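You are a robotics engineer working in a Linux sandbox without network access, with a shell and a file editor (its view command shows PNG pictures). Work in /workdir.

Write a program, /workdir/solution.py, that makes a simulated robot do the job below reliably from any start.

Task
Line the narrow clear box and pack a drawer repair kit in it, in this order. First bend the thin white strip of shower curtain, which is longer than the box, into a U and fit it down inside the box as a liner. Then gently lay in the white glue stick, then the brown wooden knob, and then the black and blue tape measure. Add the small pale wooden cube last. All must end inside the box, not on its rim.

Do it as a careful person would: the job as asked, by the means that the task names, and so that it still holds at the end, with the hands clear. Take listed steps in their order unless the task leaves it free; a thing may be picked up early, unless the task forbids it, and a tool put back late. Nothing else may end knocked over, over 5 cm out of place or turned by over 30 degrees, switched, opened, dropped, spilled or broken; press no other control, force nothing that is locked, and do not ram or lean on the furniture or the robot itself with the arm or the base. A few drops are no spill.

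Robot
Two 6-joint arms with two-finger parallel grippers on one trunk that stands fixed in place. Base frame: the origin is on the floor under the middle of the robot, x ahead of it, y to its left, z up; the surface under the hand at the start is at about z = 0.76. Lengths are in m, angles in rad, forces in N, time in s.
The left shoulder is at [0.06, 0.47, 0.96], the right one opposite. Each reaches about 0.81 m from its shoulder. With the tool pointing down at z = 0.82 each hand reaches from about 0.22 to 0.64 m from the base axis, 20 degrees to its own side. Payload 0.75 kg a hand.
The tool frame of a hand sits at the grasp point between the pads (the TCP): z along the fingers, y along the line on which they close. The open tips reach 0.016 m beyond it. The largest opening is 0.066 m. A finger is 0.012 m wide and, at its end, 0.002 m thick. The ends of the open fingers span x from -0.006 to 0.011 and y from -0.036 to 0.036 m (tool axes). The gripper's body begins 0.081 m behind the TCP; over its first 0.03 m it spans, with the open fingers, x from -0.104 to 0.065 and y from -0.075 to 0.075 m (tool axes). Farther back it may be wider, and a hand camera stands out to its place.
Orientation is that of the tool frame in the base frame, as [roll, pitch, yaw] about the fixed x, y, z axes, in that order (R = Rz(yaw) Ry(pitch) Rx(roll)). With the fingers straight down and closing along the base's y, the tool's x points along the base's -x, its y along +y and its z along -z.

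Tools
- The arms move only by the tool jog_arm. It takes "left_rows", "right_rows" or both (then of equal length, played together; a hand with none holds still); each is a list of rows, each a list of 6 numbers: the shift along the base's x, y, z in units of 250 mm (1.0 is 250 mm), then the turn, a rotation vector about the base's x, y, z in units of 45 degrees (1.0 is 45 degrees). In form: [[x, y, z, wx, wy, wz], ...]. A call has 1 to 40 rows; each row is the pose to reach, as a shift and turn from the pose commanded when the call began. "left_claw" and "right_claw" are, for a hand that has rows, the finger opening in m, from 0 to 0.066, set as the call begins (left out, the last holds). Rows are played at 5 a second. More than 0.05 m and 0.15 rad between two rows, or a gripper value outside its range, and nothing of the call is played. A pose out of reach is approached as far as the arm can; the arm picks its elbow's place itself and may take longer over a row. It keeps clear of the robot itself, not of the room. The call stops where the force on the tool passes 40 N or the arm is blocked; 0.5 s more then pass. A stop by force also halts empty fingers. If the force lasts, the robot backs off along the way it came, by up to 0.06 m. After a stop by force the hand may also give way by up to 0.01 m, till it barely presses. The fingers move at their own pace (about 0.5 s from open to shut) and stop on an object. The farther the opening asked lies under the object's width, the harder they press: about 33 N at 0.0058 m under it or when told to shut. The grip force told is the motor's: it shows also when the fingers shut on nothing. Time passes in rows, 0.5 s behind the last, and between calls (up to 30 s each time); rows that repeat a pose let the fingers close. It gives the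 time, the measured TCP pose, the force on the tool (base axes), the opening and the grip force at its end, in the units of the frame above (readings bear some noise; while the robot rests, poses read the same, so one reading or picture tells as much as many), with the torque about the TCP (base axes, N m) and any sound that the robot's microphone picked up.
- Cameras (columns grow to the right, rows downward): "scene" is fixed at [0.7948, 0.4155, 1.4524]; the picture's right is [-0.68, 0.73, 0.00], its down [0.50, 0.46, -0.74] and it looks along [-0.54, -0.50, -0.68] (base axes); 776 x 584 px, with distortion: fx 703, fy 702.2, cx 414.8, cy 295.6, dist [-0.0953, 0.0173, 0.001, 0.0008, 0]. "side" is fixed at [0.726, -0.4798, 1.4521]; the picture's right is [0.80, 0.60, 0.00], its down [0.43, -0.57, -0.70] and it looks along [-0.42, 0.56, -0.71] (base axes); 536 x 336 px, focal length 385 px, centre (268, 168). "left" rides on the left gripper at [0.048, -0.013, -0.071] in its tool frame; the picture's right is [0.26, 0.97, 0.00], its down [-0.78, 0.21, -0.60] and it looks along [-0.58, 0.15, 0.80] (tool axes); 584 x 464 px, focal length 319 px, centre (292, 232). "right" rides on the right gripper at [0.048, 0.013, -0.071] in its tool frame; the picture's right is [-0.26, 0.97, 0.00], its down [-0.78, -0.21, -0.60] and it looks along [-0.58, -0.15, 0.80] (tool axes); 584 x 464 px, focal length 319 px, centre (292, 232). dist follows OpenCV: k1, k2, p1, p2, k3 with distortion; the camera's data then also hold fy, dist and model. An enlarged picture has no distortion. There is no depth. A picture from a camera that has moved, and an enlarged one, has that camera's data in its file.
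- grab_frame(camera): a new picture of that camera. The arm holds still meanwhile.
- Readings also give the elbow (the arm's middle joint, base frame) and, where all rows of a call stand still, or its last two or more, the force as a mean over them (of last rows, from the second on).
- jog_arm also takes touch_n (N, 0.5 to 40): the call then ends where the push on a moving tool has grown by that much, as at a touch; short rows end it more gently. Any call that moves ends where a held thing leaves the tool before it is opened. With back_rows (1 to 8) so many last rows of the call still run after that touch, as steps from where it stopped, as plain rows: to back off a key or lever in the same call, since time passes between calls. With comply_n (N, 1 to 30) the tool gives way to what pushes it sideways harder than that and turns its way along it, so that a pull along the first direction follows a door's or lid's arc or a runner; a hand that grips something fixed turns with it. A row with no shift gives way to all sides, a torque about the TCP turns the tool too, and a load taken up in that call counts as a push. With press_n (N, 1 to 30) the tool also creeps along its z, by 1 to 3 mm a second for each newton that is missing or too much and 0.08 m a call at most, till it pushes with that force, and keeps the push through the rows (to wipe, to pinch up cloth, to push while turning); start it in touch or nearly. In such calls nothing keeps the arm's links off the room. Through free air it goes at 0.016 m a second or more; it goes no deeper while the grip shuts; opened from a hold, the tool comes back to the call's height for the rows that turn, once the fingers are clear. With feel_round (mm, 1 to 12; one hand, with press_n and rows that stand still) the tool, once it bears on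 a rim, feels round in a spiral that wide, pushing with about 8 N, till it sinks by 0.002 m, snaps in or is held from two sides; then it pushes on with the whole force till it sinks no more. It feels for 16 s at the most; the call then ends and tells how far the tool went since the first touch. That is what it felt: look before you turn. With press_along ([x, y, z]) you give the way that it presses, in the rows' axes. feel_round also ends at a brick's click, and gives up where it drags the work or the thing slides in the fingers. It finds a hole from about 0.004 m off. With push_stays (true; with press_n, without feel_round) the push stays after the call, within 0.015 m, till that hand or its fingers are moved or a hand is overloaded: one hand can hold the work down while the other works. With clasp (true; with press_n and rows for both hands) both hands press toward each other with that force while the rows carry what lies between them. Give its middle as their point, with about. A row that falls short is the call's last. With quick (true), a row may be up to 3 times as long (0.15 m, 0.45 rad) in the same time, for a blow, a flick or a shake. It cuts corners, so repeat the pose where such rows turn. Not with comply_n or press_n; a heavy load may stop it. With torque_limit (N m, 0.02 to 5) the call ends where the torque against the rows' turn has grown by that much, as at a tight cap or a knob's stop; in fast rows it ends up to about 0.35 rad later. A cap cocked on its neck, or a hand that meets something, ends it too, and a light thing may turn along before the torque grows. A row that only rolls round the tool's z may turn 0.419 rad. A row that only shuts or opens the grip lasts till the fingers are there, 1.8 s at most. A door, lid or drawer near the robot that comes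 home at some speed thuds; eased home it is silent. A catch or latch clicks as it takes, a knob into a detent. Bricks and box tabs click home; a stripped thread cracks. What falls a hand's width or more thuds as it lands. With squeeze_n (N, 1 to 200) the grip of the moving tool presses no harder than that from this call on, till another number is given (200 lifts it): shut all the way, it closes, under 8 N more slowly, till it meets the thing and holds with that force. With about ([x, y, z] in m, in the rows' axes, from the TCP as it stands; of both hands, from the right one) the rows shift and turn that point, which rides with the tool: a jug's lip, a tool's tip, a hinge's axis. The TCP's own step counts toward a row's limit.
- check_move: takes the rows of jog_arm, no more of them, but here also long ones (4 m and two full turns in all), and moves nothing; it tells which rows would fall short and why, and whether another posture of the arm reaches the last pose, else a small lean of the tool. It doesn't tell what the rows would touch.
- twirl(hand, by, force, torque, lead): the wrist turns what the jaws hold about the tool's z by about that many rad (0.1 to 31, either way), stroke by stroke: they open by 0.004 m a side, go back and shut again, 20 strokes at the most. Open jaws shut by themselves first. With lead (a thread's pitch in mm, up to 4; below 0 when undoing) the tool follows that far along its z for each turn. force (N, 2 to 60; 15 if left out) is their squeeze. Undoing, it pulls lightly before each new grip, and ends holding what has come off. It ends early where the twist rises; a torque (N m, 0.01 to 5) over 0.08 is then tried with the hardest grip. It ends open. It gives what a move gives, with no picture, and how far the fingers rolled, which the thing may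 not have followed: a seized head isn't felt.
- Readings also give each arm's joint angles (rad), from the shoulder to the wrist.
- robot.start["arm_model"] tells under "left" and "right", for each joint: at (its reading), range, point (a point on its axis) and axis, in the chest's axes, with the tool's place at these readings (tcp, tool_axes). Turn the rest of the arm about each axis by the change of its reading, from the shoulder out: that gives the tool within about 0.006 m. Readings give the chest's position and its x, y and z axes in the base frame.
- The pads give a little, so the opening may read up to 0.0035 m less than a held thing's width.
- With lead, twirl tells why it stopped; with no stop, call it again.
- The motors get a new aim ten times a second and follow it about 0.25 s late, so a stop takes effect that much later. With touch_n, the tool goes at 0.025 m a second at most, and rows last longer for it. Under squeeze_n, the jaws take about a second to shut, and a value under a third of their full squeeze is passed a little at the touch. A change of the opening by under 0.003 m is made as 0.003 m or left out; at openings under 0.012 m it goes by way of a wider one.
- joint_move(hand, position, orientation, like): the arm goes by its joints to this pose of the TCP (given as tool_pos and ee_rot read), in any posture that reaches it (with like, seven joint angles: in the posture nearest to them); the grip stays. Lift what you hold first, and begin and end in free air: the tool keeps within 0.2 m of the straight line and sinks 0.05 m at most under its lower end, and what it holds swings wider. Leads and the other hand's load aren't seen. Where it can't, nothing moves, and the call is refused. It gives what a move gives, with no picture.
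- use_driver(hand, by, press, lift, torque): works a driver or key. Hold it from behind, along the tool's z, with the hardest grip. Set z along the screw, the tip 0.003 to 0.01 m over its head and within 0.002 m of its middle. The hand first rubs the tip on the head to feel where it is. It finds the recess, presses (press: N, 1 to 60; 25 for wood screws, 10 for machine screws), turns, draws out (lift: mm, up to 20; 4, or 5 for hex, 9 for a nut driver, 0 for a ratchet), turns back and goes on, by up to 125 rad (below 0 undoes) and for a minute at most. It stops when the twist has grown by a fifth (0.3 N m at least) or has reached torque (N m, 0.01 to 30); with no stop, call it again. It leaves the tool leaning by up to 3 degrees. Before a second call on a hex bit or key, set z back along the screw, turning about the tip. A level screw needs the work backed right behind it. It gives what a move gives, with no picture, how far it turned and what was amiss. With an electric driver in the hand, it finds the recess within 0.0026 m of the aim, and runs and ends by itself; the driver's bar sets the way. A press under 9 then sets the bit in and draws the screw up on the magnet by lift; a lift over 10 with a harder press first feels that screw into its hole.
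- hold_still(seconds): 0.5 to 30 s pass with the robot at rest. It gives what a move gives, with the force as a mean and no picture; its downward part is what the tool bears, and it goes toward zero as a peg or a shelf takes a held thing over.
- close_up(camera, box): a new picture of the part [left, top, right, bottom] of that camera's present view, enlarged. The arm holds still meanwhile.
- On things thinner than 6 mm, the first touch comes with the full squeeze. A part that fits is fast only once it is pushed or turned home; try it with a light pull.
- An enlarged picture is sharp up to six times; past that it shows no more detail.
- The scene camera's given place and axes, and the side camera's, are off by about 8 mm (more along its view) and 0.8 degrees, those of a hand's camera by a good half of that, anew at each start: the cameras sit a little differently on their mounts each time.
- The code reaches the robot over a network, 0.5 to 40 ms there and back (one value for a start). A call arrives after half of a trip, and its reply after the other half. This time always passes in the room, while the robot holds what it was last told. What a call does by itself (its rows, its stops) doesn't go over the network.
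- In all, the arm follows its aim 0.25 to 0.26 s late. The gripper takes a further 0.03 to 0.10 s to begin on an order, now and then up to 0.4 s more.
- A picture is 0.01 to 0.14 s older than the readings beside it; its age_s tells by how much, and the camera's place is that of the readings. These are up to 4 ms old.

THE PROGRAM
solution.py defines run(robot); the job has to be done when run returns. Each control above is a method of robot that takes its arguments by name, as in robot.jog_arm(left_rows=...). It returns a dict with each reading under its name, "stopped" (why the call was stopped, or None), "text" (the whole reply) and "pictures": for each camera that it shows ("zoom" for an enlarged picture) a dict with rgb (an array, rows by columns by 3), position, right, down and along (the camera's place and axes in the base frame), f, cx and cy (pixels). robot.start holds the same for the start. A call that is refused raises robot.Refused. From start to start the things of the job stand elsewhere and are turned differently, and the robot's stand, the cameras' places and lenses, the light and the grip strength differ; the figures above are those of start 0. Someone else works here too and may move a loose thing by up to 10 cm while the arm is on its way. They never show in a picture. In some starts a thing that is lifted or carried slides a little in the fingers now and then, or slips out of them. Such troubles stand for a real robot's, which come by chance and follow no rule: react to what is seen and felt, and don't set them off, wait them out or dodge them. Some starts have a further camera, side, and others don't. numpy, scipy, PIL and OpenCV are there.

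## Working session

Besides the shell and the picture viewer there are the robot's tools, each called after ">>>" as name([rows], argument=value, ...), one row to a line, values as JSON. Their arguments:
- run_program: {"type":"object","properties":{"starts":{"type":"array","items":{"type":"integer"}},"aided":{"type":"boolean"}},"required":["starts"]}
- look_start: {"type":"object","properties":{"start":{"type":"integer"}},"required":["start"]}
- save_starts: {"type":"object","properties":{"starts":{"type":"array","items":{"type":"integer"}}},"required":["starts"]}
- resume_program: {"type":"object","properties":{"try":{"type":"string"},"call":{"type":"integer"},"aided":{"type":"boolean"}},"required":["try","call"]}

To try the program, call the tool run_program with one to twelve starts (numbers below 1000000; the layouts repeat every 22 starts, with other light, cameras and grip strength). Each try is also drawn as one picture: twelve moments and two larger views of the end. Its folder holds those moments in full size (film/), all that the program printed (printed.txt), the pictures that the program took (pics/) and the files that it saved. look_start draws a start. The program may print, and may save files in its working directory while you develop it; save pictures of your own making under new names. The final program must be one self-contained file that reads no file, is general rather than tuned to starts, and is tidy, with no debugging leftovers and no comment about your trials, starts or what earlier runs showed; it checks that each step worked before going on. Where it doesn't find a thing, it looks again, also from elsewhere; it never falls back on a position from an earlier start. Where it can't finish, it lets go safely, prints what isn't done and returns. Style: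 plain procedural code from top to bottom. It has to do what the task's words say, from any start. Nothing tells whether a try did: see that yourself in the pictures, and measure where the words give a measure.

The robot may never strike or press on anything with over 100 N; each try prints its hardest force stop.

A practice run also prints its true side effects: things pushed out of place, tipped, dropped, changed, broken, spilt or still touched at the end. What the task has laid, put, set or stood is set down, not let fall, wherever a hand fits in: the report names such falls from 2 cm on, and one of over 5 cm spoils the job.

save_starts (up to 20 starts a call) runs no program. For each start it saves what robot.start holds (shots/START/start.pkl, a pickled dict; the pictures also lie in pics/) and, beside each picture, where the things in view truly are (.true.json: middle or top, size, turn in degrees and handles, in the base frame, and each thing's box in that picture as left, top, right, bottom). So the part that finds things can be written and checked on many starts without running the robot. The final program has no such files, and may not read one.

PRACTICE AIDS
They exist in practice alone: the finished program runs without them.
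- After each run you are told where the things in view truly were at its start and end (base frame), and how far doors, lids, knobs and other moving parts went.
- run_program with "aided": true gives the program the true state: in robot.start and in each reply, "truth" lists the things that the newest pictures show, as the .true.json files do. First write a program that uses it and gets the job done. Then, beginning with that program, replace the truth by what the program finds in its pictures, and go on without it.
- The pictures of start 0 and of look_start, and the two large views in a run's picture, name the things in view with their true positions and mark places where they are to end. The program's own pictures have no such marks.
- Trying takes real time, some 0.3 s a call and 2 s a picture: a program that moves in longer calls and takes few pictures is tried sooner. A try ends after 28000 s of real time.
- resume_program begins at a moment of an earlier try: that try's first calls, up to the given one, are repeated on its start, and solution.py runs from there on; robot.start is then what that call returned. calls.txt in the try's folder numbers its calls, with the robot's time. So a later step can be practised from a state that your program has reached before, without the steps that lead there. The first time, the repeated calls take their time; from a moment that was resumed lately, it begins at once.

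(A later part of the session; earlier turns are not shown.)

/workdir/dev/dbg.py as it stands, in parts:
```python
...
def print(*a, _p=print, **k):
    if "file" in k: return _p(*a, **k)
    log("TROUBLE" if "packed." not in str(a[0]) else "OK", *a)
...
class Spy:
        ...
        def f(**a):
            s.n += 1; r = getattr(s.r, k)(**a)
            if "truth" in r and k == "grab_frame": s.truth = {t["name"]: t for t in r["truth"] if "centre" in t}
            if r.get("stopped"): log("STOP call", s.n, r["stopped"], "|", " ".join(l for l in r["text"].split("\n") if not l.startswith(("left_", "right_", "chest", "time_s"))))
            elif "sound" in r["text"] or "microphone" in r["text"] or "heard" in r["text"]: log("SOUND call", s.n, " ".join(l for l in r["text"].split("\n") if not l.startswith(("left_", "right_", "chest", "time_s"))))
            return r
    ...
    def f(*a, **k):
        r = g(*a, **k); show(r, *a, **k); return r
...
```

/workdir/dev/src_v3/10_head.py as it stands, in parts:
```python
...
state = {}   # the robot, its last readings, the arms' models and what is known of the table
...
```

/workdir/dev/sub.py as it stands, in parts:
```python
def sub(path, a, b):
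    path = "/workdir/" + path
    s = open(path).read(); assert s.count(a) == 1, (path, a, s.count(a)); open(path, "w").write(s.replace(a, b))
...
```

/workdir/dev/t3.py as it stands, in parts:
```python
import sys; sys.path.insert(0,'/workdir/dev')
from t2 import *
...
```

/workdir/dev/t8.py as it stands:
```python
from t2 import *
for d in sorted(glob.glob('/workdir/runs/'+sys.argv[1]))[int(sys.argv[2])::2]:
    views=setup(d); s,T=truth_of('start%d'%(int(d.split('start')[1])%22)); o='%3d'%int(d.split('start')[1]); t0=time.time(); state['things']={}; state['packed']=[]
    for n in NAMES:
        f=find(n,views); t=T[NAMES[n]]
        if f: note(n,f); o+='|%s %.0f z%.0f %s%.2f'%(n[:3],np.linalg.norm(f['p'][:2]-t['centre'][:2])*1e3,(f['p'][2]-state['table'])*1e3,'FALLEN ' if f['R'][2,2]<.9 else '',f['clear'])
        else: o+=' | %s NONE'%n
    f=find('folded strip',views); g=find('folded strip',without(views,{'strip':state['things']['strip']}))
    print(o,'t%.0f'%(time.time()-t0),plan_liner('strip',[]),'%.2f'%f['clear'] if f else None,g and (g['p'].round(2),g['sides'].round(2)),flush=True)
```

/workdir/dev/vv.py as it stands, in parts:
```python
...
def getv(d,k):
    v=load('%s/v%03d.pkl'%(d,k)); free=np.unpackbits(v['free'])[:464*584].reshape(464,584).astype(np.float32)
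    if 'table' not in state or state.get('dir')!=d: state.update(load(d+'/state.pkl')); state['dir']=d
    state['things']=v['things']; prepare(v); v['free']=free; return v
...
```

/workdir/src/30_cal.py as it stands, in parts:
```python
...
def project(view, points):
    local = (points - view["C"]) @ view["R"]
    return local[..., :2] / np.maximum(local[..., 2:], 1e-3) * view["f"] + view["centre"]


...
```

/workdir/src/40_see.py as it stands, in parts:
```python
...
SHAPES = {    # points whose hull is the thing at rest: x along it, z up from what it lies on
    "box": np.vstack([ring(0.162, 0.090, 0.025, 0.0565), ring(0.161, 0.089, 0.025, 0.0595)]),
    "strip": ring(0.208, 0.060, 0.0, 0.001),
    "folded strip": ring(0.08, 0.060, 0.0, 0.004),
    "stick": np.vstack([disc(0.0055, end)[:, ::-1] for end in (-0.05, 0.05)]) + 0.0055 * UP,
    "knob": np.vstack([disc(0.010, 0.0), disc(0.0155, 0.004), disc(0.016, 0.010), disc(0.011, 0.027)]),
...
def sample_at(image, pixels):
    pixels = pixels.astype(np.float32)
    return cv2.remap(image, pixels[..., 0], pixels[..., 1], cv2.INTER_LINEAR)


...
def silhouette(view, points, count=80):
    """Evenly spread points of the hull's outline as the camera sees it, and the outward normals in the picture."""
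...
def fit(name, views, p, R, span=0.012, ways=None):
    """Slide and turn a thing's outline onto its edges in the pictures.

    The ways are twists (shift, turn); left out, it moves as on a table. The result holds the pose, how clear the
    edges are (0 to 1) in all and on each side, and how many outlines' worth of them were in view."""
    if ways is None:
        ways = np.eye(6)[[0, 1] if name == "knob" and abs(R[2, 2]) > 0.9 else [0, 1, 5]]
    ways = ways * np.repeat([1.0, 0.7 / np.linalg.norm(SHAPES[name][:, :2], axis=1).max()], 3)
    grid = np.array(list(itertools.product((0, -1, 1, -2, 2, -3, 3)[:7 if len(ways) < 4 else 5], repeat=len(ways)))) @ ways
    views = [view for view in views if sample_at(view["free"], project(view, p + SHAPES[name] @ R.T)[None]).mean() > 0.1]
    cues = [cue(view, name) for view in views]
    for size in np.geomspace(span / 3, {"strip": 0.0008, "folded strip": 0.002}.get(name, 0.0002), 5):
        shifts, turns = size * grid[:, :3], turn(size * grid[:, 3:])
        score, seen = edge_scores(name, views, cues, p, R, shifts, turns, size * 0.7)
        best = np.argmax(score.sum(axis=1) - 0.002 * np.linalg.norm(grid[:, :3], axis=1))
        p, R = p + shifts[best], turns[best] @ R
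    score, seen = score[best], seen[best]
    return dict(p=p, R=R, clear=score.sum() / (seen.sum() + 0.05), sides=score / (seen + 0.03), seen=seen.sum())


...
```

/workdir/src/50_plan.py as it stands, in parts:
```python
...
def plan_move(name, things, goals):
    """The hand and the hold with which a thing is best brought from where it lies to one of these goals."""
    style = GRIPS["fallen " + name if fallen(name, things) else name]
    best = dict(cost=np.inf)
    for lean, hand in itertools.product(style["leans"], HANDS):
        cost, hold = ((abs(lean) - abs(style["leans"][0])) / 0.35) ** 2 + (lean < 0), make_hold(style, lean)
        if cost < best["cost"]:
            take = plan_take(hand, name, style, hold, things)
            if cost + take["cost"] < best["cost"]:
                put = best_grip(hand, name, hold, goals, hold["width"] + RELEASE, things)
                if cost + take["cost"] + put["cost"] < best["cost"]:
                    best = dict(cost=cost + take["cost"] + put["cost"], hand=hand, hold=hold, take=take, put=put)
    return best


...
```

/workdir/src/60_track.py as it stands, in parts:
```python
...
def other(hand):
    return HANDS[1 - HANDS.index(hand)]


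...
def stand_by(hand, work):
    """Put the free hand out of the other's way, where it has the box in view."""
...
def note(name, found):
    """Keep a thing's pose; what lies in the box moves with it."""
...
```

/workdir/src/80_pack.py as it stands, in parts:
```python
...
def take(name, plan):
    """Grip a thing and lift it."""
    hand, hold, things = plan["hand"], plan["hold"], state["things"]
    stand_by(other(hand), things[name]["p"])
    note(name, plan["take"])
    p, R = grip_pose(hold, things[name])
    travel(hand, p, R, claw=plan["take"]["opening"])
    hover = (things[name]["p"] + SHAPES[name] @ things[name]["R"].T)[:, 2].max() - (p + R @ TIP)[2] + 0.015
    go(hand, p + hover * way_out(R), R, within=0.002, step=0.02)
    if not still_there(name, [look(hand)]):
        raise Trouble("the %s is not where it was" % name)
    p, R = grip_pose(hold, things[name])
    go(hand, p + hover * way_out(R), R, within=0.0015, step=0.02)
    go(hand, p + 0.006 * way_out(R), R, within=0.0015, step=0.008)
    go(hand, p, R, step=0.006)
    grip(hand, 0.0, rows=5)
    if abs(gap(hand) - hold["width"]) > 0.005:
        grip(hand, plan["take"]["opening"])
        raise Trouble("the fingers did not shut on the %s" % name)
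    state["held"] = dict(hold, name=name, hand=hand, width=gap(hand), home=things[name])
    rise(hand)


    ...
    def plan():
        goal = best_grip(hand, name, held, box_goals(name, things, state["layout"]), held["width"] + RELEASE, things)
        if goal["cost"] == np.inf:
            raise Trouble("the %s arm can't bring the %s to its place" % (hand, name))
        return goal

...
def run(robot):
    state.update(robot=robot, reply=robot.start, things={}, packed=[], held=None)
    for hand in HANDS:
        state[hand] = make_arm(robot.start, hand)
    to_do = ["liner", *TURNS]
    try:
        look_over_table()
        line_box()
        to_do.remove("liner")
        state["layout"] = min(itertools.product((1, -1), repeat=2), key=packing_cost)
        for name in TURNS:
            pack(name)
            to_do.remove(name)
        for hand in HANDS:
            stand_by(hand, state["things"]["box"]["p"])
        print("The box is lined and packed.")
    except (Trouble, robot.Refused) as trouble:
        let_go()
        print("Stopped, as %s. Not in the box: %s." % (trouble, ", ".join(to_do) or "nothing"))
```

View /tmp/m.png

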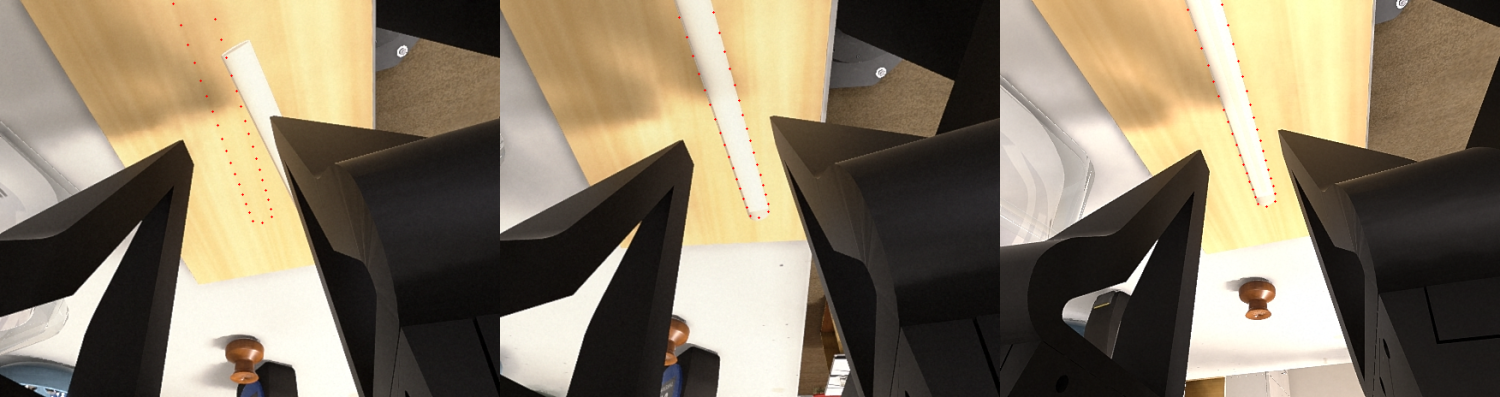

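```bash
cd /workdir && cat > /tmp/p1.py <<'EOF'
import sys; sys.path.insert(0, "/workdir/dev")
from sub import *
sub("src/40_see.py", '''    views = [view for view in views if sample_at(view["free"], project(view, p + SHAPES[name] @ R.T)[None]).mean() > 0.1]
''', '''    views = [view for view in views
             if sample_at(view["free"], project(view, silhouette(view, p + SHAPES[name] @ R.T)[0])[None]).mean() > 0.1]
''')
sub("src/50_plan.py", '''        if cost < best["cost"]:
            take = plan_take''', '''        cost += 2 * state["tried"].count((name, hand, lean))
        if cost < best["cost"]:
            take = plan_take''')
sub("src/50_plan.py", 'hand=hand, hold=hold, take=take, put=put)', 'hand=hand, lean=lean, hold=hold, take=take, put=put)')
sub("src/80_pack.py", '''    stand_by(other(hand), things[name]["p"])
    note(name, plan["take"])
''', '''    state["tried"].append((name, hand, plan["lean"]))
    stand_by(other(hand), things[name]["p"])
    note(name, plan["take"])
''')
sub("src/80_pack.py", "packed=[], held=None)", "packed=[], tried=[], held=None)")
EOF
python3 /tmp/p1.py; sed -i 's/packed=\[\], held=None/packed=[], tried=[], held=None/' dev/e2[12].py; cd dev; cat > t28.py <<'EOF'
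from vv import *
for k in (8,12,16):
    v=getv('/workdir/runs/042_start98',k); t=v['things']['stick']; f=fit('stick',[v],t['p'],t['R']); print(f['p'],f['clear'],f['seen'])
EOF
OMP_NUM_THREADS=1 python3 t28.py; (OMP_NUM_THREADS=1 python3 t8.py '042*' 0 > /tmp/a0 2>&1 &  OMP_NUM_THREADS=1 python3 t8.py '042*' 1 > /tmp/a1 2>&1; wait); cat /tmp/a0 /tmp/a1 | cut -c1-250
```

```text
[ 0.2695 -0.0058  0.7692] 0.5713797508506104 0.35000000000000003
[0.2645 0.0222 0.7692] 0.8930127659419294 0.6234375000000001
[0.2665 0.0104 0.7692] 0.8841098804509706 0.573828125
100|box 2 z0 0.96|str 0 z0 0.63|sti 3 z9 0.84|kno 4 z0 0.90|tap 3 z0 0.74|cub 0 z0 0.82 t19 ('right', 1, 1, 0.35) 0.50 None
108|box 3 z0 0.96|str 2 z0 0.90|sti 3 z9 0.88|kno 4 z0 0.87|tap 3 z0 0.83|cub 1 z0 0.84 t19 ('right', 1, 1, 0.35) 0.66 None
275|box 4 z0 0.94|str 2 z0 0.74|sti 3 z9 0.76|kno 5 z0 0.88|tap 5 z0 0.77|cub 2 z0 0.82 t21 ('right', 1, 1, 0.35) 0.59 None
 92|box 4 z0 0.94|str 2 z0 0.84|sti 2 z9 0.91|kno 5 z0 0.88|tap 5 z0 0.70|cub 3 z0 0.86 t17 ('right', 1, 1, 0.35) 0.56 None
 94|box 7 z0 0.97|str 7 z0 0.89|sti 6 z9 0.82|kno 4 z0 0.88|tap 5 z0 0.72|cub 8 z0 0.88 t21 ('right', 1, 1, 0.35) 0.72 (array([0.31, 0.06, 0.76]), array([0.42, 0.38, 0.01, 0.84]))
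 96|box 6 z0 0.96|str 7 z0 0.81|sti 5 z9 0.81|kno 6 z0 0.89|tap 8 z0 0.78|cub 7 z0 0.84 t20 ('right', 1, 1, 0.35) 0.64 None
104|box 2 z0 0.91|str 0 z0 0.77|sti 1 z9 0.86|kno 2 z0 0.89|tap 3 z0 0.77|cub 1 z0 0.80 t19 ('right', 1, 1, 0.35) 0.58 (array([0.36, 0.11, 0.76]), array([0.42, 0.27, 0.01, 0.91]))
214|box 1 z0 0.91|str 1 z0 0.65|sti 0 z9 0.87|kno 1 z0 0.87|tap 3 z0 0.75|cub 0 z0 0.76 t19 ('right', 1, 1, 0.35) 0.58 None
 65|box 6 z0 0.92|str 5 z0 0.55|sti 4 z9 0.67|kno 8 z0 0.85|tap 8 z0 0.77|cub 7 z0 0.53 t18 ('right', 1, 1, 0.35) None None
 93|box 4 z0 0.94|str 4 z0 0.78|sti 2 z9 0.85|kno 1 z0 0.80|tap 3 z0 0.73|cub 5 z0 0.86 t18 ('right', 1, 1, 0.35) 0.60 None
 95|box 4 z0 0.98|str 4 z0 0.80|sti 3 z9 0.81|kno 4 z0 0.87|tap 4 z0 0.68|cub 3 z0 0.87 t21 ('right', 1, 1, 0.35) 0.56 None
 98|box 8 z0 0.94|str 7 z0 0.70|sti 6 z9 0.78|kno 9 z0 0.90|tap 11 z0 0.63|cub 5 z0 0.85 t18 ('right', 1, 1, 0.35) 0.54 None
```

```bash
cd /workdir && ls src dev && wc -l src/*.py && cp -r src dev/src_v4 && cat src/0*.py src/1*.py | head -700
```

```text
dev:
ba0.py
ba1.py
base.py
brief.sh
crop.py
data.py
dbg.py
e1.py
e10.py
e11.py
e12.py
e13.py
e14.py
e15.py
e16.py
e17.py
e18.py
e19.py
e2.py
e20.py
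e21.py
e22.py
e3.py
e4.py
e5.py
e6.py
e7.py
e8.py
e9.py
fm.py
fm2.py
fm3.py
fric.py
fric2.py
hang.py
held.py
kin.py
lay.py
lib.py
mk.sh
mont.py
ov.py
pnp.py
pnp2.py
src_v3
sub.py
t1.py
t10.py
t11.py
t12.py
t13.py
t14.py
t15.py
t16.py
t17.py
t18.py
t19.py
t2.py
t20.py
t21.py
t22.py
t23.py
t24.py
t25.py
t26.py
t27.py
t28.py
t3.py
t4.py
t5.py
t6.py
t7.py
t8.py
t9.py
vv.py

src:
10_head.py
20_arm.py
30_cal.py
40_see.py
50_plan.py
60_track.py
70_liner.py
80_pack.py
   45 src/10_head.py
  143 src/20_arm.py
  173 src/30_cal.py
  237 src/40_see.py
  183 src/50_plan.py
  160 src/60_track.py
  208 src/70_liner.py
  200 src/80_pack.py
 1349 total
import itertools

import cv2
import numpy as np
from scipy import ndimage, optimize
from scipy.spatial import ConvexHull
from scipy.spatial.transform import Rotation

HANDS = ("right", "left")
SIDE = {"right": -1.0, "left": 1.0}
UP = np.array([0.0, 0.0, 1.0])
DOWN = np.diag([-1.0, 1.0, -1.0])         # fingers straight down, closing along the base's y
OPEN = 0.066
TIP = np.array([0.0032, 0.0, 0.016])      # middle of the fingertips in the tool frame
JOINTS = [0, 1, 3, 4, 5, 6]               # the readings hold a dummy third joint
FRICTION = np.array([2.5, 8.0, 6.0, 2.0, 3.5, 2.5]) * 1e-3    # rad that a joint trails its command
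STRAIN = np.array([0.0, 0.028, 0.0, 0.0, 0.0, 0.0])            # and so much more for each metre of reach

state = {}   # the robot, its last readings, the arms' models and what is known of the table


class Trouble(Exception):
    """A step that could not be done."""


def turn(vector):
    return Rotation.from_rotvec(vector).as_matrix()


def turn_of(matrix):
    return Rotation.from_matrix(matrix).as_rotvec()


def unit(v):
    return v / np.linalg.norm(v, axis=-1, keepdims=True)


def heading(yaw):
    return np.array([np.cos(yaw), np.sin(yaw), 0.0])


def upright(matrix):
    u, _, v = np.linalg.svd(matrix)
    return u @ v
cat: 'src/0*.py': No such file or directory
```

```bash
cd /workdir && cat src/20_arm.py src/30_cal.py
```

```text
# ---------------------------------------------------------------- arms

def make_arm(start, hand):
    """The arm's geometry, with no joint offsets or camera shift known yet."""
    model, chest = start["arm_model"][hand], np.array(start["chest position"])
    return dict(at=np.array(model["at"])[JOINTS], point=np.array(model["point"])[JOINTS] + chest,
                axis=unit(np.array(model["axis"])[JOINTS]), range=np.array(model["range"])[JOINTS],
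                tcp=np.array(model["tcp"]) + chest, axes=upright(np.array(model["tool_axes"]).T),
                error=np.zeros(12), play=np.zeros(6))


def forward(arm, q):
    """Place, axes and Jacobian of the tool at these joint angles."""
    R, shift, axes, points = np.eye(3), np.zeros(3), [], []
    for step, point, axis in zip(turn(arm["axis"] * (q - arm["at"])[:, None]), arm["point"], arm["axis"]):
        axes.append(R @ axis)
        points.append(R @ point + shift)
        shift, R = shift + R @ (point - step @ point), R @ step
    p, axes = R @ arm["tcp"] + shift, np.array(axes)
    return p, R @ arm["axes"], np.vstack([np.cross(axes, p - np.array(points)).T, axes.T])


def inverse(arm, p, R, q):
    """Joint angles near q that give this pose, or None."""
    for _ in range(40):
        at, axes, J = forward(arm, q)
        miss = np.r_[p - at, turn_of(R @ axes.T)]
        if np.abs(miss).max() < 2e-5:
            return q
        step = np.linalg.solve(J.T @ J + 1e-5 * np.eye(6), J.T @ miss)
        q = q + step * min(1.0, 0.4 / np.abs(step).max())
        q[2] = max(q[2], 0.1)
    return None


def read_joints(hand):
    """The joint angles as the motors read them, refined by the finer reading of the tool's pose."""
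    reply = state["reply"]
    q = np.array(reply[hand + "_joint angles"])[JOINTS]
    R = Rotation.from_euler("xyz", reply[hand + "_ee_rot"]).as_matrix()
    at, axes, J = forward(state[hand], q)
    miss = np.r_[(np.array(reply[hand + "_tool_pos"]) - at) * 10, turn_of(R @ axes.T)]
    J = J * np.array([10, 10, 10, 1, 1, 1])[:, None]
    return q + np.linalg.solve(J.T @ J + np.eye(6), J.T @ miss)


def tool_pose(hand):
    """Where the tool truly is."""
    return forward(state[hand], read_joints(hand) + state[hand]["error"][:6])[:2]


def gap(hand):
    return state["reply"][hand + "_finger_gap"]


def posture(hand, p, R, near=None, elbow=0.5):
    """The readings that put the tool truly at this pose, or None where that is at the edge of the arm's reach."""
    arm = state[hand]
    if near is None:
        out = p - arm["point"][0]
        yaw = np.arctan2(R[1, 1], R[0, 1]) - np.pi / 2
        swing = -SIDE[hand] * np.arctan2(out[1], out[0])
        roll = swing + SIDE[hand] * yaw
        near = np.array([swing, 0.3, 1.4, 0.0, 1.4, np.arctan2(np.sin(roll), np.cos(roll))])
    q = inverse(arm, p, R, near + arm["error"][:6])
    if q is None:
        return None
    q = q - arm["error"][:6]
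    inside = np.all(q > arm["range"][:, 0] + 0.08) and np.all(q < arm["range"][:, 1] - 0.08)
    return q if inside and q[2] > elbow else None


def play(hand, path, claw=None, pressing=False, **options):
    """Run through these joint readings, each joint led by as much as its friction makes it trail."""
    arm = state[hand]
    for first in range(0, len(path), 30):
        q = before = read_joints(hand)
        origin, axes, _ = forward(arm, q + arm["play"])
        lead, rows = arm["play"], [np.zeros(6)]
        for target in path[first:first + 30]:
            most = FRICTION + STRAIN * np.linalg.norm((forward(arm, target)[0] - arm["point"][0])[:2])
            lead = np.clip(lead + 8 * (target - q), -most, most)
            q = target
            p, R, _ = forward(arm, q + lead)
            row = np.r_[p - origin, turn_of(R @ axes.T)]
            step = row - rows[-1]
            parts = int(max(np.linalg.norm(step[:3]) / 0.048, np.linalg.norm(step[3:]) / 0.145)) + 1
            rows += [row - step * k / parts for k in range(parts - 1, -1, -1)]
        call = {hand + "_rows": (np.array(rows[1:41]) / np.repeat([0.25, np.pi / 4], 3)).tolist(), **options}
        if claw is not None:
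            call[hand + "_claw"] = float(claw)
        reply = state["reply"] = state["robot"].jog_arm(**call)
        now = read_joints(hand)
        if reply["stopped"] or "approached as far" in reply["text"]:
            arm["play"] = np.zeros(6)
            return reply["stopped"] or "out of reach"
        arm["play"] = q + lead - now
        if not pressing:
            arm["play"] = np.where(np.abs(now - before) > 0.004, lead, np.clip(arm["play"], -most, most))
    return None


def line(hand, poses, step):
    """Joint readings along straight lines through these poses, by the joints where a line leaves the reach."""
    q, (p0, R0), path = read_joints(hand), tool_pose(hand), []
    for p1, R1 in poses:
        w = turn_of(R1 @ R0.T)
        count = int(max(np.linalg.norm(p1 - p0) / step, np.linalg.norm(w) / (4 * step))) + 1
        part = [q]
        for k in np.arange(1, count + 1) / count:
            part.append(posture(hand, p0 + k * (p1 - p0), turn(k * w) @ R0, part[-1], elbow=0.4))
            if part[-1] is None or np.abs(part[-1] - part[-2]).max() > 0.5:
                end = posture(hand, p1, R1, elbow=0.4)
                if end is None:
                    raise Trouble("a place is out of the %s arm's reach" % hand)
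                part = list(np.linspace(q, end, max(count, int(np.abs(end - q).max() / 0.08) + 1) + 1))
                break
        path += part[1:]
        q, p0, R0 = path[-1], p1, R1
    return path


def move(hand, p, R, step=0.03, within=None, **options):
    """Move straight to a pose and, if asked, correct it till it is that near. Returns why it stopped, or None."""
    stopped = play(hand, line(hand, [(p, R)], step), **options)
    before = np.inf
    for _ in range(4 if within else 0):
        at, axes = tool_pose(hand)
        miss = max(np.linalg.norm(p - at), 0.1 * np.linalg.norm(turn_of(R @ axes.T)))
        if stopped or miss < within or at[2] - p[2] > max(0.003, 0.7 * before):     # something holds it up
            break
        stopped, before = play(hand, line(hand, [(p, R)], step)), miss
    return stopped


def grip(hand, opening, rows=3, **options):
    """Set the fingers while the arm keeps its command."""
    call = {hand + "_rows": [[0.0] * 6] * rows, hand + "_claw": float(opening)}
    before = read_joints(hand)
    state["reply"] = state["robot"].jog_arm(**call, **options)
    state[hand]["play"] = state[hand]["play"] + before - read_joints(hand)


# ---------------------------------------------------------------- cameras

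def camera_axes(picture):
    return upright(np.array([picture["right"], picture["down"], picture["along"]]).T)


def place_camera(view, error):
    """True place and axes of a hand's camera, given the joint offsets and the camera's shift on its mount."""
    p, R, _ = forward(state[view["hand"]], view["q"] + error[:6])
    return p + R @ (view["mount"] + error[6:9]), R @ turn(error[9:]) @ view["mount_axes"]


def take_picture(hand):
    """A picture of the hand's camera, with the camera's true pose."""
    robot = state["robot"]
    state["reply"] = robot.hold_still(seconds=0.5)
    picture = robot.grab_frame(camera=hand)["pictures"][hand]
    q = read_joints(hand)
    p, R, _ = forward(state[hand], q)
    view = dict(hand=hand, q=q, gap=gap(hand), rgb=np.asarray(picture["rgb"]), f=picture["f"],
                centre=np.array([picture["cx"], picture["cy"]]) - 0.5,
                mount=(np.array(picture["position"]) - p) @ R, mount_axes=R.T @ camera_axes(picture))
    view["C"], view["R"] = place_camera(view, state[hand]["error"])
    return view


def project(view, points):
    local = (points - view["C"]) @ view["R"]
    return local[..., :2] / np.maximum(local[..., 2:], 1e-3) * view["f"] + view["centre"]


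def sight(view, pixels):
    """The directions of these pixels in the camera's own axes."""
    flat = (pixels - view["centre"]) / view["f"]
    return unit(np.concatenate([flat, np.ones_like(flat[..., :1])], axis=-1))


def back_project(view, pixels, height):
    ray = sight(view, pixels) @ view["R"].T
    return view["C"] + ray * (height - view["C"][2]) / np.minimum(ray[..., 2:], -1e-3)


def find_fingertips(views):
    """The open fingers' outline in a hand's pictures, and the pixel in the middle of each fingertip's edge."""
    bright = np.percentile([view["rgb"].max(axis=2) for view in views], 75, axis=0).astype(np.float32)
    level = 0.5 * (np.percentile(bright, 5) + np.percentile(bright, 70))
    fine = cv2.resize(bright, None, fx=4, fy=4, interpolation=cv2.INTER_CUBIC) < level
    edges = []
    for outline in cv2.findContours(fine.astype(np.uint8), cv2.RETR_EXTERNAL, cv2.CHAIN_APPROX_NONE)[0]:
        corners = (cv2.approxPolyDP(outline, 5, True)[:, 0] + 0.5) / 4 - 0.5
        edges += zip(corners, np.roll(corners, 1, axis=0))
    edges = np.array(edges)
    ends = back_project(dict(views[0], C=views[0]["mount"] * [1, 1, -1], R=views[0]["mount_axes"] * [[1], [1], [-1]]),
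                        edges, -TIP[2])[..., :2]
    tips = []
    for side in (-1, 1):
        miss = (np.linalg.norm(np.abs(ends[:, 0] - ends[:, 1]) - [0.01, 0], axis=1)
                + 0.25 * np.linalg.norm(ends.mean(axis=1) - [TIP[0], side * OPEN / 2], axis=1))
        if miss.min() < 0.006:
            tips.append((TIP + [0, side * views[0]["gap"] / 2, 0], edges[miss.argmin()].mean(axis=0)))
    return bright < level, tips


def find_features(view, fingers):
    free = cv2.dilate(fingers.astype(np.uint8), np.ones((11, 11), np.uint8)) == 0
    sift = cv2.SIFT_create(1000, contrastThreshold=0.008, edgeThreshold=8, enable_precise_upscale=True)
    points, words = sift.detectAndCompute(cv2.cvtColor(view["rgb"], cv2.COLOR_RGB2GRAY), free.astype(np.uint8))
    if len(points) < 2:
        return np.eye(3), np.eye(3, 128, dtype=np.float32), np.ones(3)
    return (sight(view, np.array([point.pt for point in points])), np.sqrt(words / words.sum(axis=1, keepdims=True)),
            np.array([max(1.0, point.size / 4) for point in points]))


def match_features(views, features, slack):
    """Like features of two pictures whose rays meet, to within slack (rad), at about the table's level."""
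    matches = []
    for a, b in itertools.combinations(range(len(views)), 2):
        base = views[b]["C"] - views[a]["C"]
        if np.linalg.norm(base) < 0.02:
            continue
        likeness = features[a][1] @ features[b][1].T
        i, j = np.arange(len(likeness)), likeness.argmax(axis=1)
        best, mutual = likeness[i, j], likeness.argmax(axis=0)[j] == i
        likeness[i, j] = 0
        keep = mutual & (1 - best < 0.7 * (1 - likeness.max(axis=1)))
        i, j = i[keep], j[keep]
        ray_a, ray_b = features[a][0][i] @ views[a]["R"].T, features[b][0][j] @ views[b]["R"].T
        point, miss = meet(views[a]["C"], ray_a, views[b]["C"], ray_b)
        keep = (np.abs(miss) < slack) & (np.abs(point[:, 2] - 0.8) < 0.1 + 2 * slack)
        if keep.sum() >= 5:
            matches += [(a, b, *features[a][0][k], *features[b][0][m], max(features[a][2][k], features[b][2][m]))
                        for k, m in zip(i[keep], j[keep])]
    return np.array(matches).reshape(-1, 9)


def meet(from_a, ray_a, from_b, ray_b):
    """Where pairs of rays come nearest, and the angle by which they miss each other."""
    base, normal = from_b - from_a, np.cross(ray_a, ray_b)
    reach = (np.cross(base, ray_b) * normal).sum(axis=1) / ((normal ** 2).sum(axis=1) + 1e-12)
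    lever = np.hypot(np.linalg.norm(np.cross(base, ray_a), axis=1), np.linalg.norm(np.cross(base, ray_b), axis=1))
    return from_a + reach[:, None] * ray_a, (normal * base).sum(axis=1) / (lever + 1e-9)


def calibrate(views):
    """Fit both arms' joint offsets and camera mounts so that the pictures agree; then measure the table's level."""
    spread = np.tile([0.02, 0.01, 0.01, 0.05, 0.05, 0.08] + [0.005] * 3 + [0.01] * 3, 2)
    sample, fingers, tips = {}, {}, {}
    for hand in HANDS:
        own = [view for view in views if view["hand"] == hand]
        sample[hand] = own[0]
        fingers[hand], tips[hand] = find_fingertips(own)
    features = [find_features(view, fingers[view["hand"]]) for view in views]

    def crossings(errors, matches):
        for view in views:
            view["C"], view["R"] = place_camera(view, errors.reshape(2, 12)[HANDS.index(view["hand"])])
        C, R = np.array([view["C"] for view in views]), np.array([view["R"] for view in views])
        a, b = matches[:, :2].T.astype(int)
        return meet(C[a], np.einsum("nij,nj->ni", R[a], matches[:, 2:5]),
                    C[b], np.einsum("nij,nj->ni", R[b], matches[:, 5:8]))

    def misses(errors, matches, scale):
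        miss = crossings(errors, matches)[1] * views[0]["f"] / matches[:, 8] / scale
        parts = [np.sign(miss) * np.sqrt(np.log1p(miss ** 2)), errors / spread]
        for hand, error in zip(HANDS, errors.reshape(2, 12)):
            own = dict(sample[hand], C=sample[hand]["mount"] + error[6:9], R=turn(error[9:]) @ sample[hand]["mount_axes"])
            parts += [project(own, tip) - pixel for tip, pixel in tips[hand]]
        return np.concatenate(parts)

    errors = np.concatenate([state[hand]["error"] for hand in HANDS])
    for slack, scales in ((0.1, (8, 3, 1)), (0.01, (0.7,))):
        matches = match_features(views, features, slack)
        if len(matches) < 100:
            return False
        for scale in scales:
            errors = optimize.least_squares(misses, errors, x_scale=spread, args=(matches, scale), max_nfev=12).x
        points, miss = crossings(errors, matches)
    for hand, error in zip(HANDS, errors.reshape(2, 12)):
        state[hand]["error"] = error
    good = np.abs(miss) * views[0]["f"] < 0.7
    levels = np.arange(0.74, 0.78, 0.0002)
    counts = np.exp(-0.5 * ((points[good & (points[:, 0] < 0.6), 2] - levels[:, None]) / 0.001) ** 2).sum(axis=1)
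    state["table"] = levels[(counts == ndimage.maximum_filter(counts, 21)) & (counts >= 0.7 * counts.max())][0]
    return good.sum() > 300


SURVEY = [   # for the right hand, mirrored for the left: x, y, z, lean sideways, lean forward, yaw
    (0.30, -0.12, 1.08, 0.0, 0.0, 0.0), (0.27, -0.04, 1.04, 0.15, 0.15, 0.15), (0.33, -0.02, 0.97, 0.45, -0.1, -0.2),
    (0.36, -0.06, 0.94, 0.3, -0.45, 0.1), (0.38, -0.10, 0.98, 0.0, 0.1, 0.7), (0.40, -0.16, 1.00, -0.2, 0.2, 1.2),
    (0.35, -0.22, 0.95, -0.3, 0.3, 0.5), (0.30, -0.24, 1.02, 0.1, 0.35, 0.0), (0.40, -0.22, 0.94, 0.4, 0.2, -0.5),
    (0.42, -0.28, 1.02, 0.1, 0.1, -1.0), (0.32, -0.34, 1.00, -0.1, -0.1, -0.3), (0.30, -0.36, 1.06, 0.0, 0.25, 0.3)]


def survey_pose(hand, x, y, z, sideways, ahead, yaw):
    mirror = -SIDE[hand]
    return np.array([x, mirror * y, z]), turn([mirror * sideways, 0, 0]) @ turn([0, ahead, 0]) @ turn(mirror * yaw * UP) @ DOWN


def park(hand):
    move(hand, *survey_pose(hand, *SURVEY[-1]))


def survey():
    """Look over the table from many sides with each hand in turn."""
    views = []
    park("left")
    for hand in HANDS:
        for stop in SURVEY:
            move(hand, *survey_pose(hand, *stop), claw=OPEN)
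            views.append(take_picture(hand))
    return views
```

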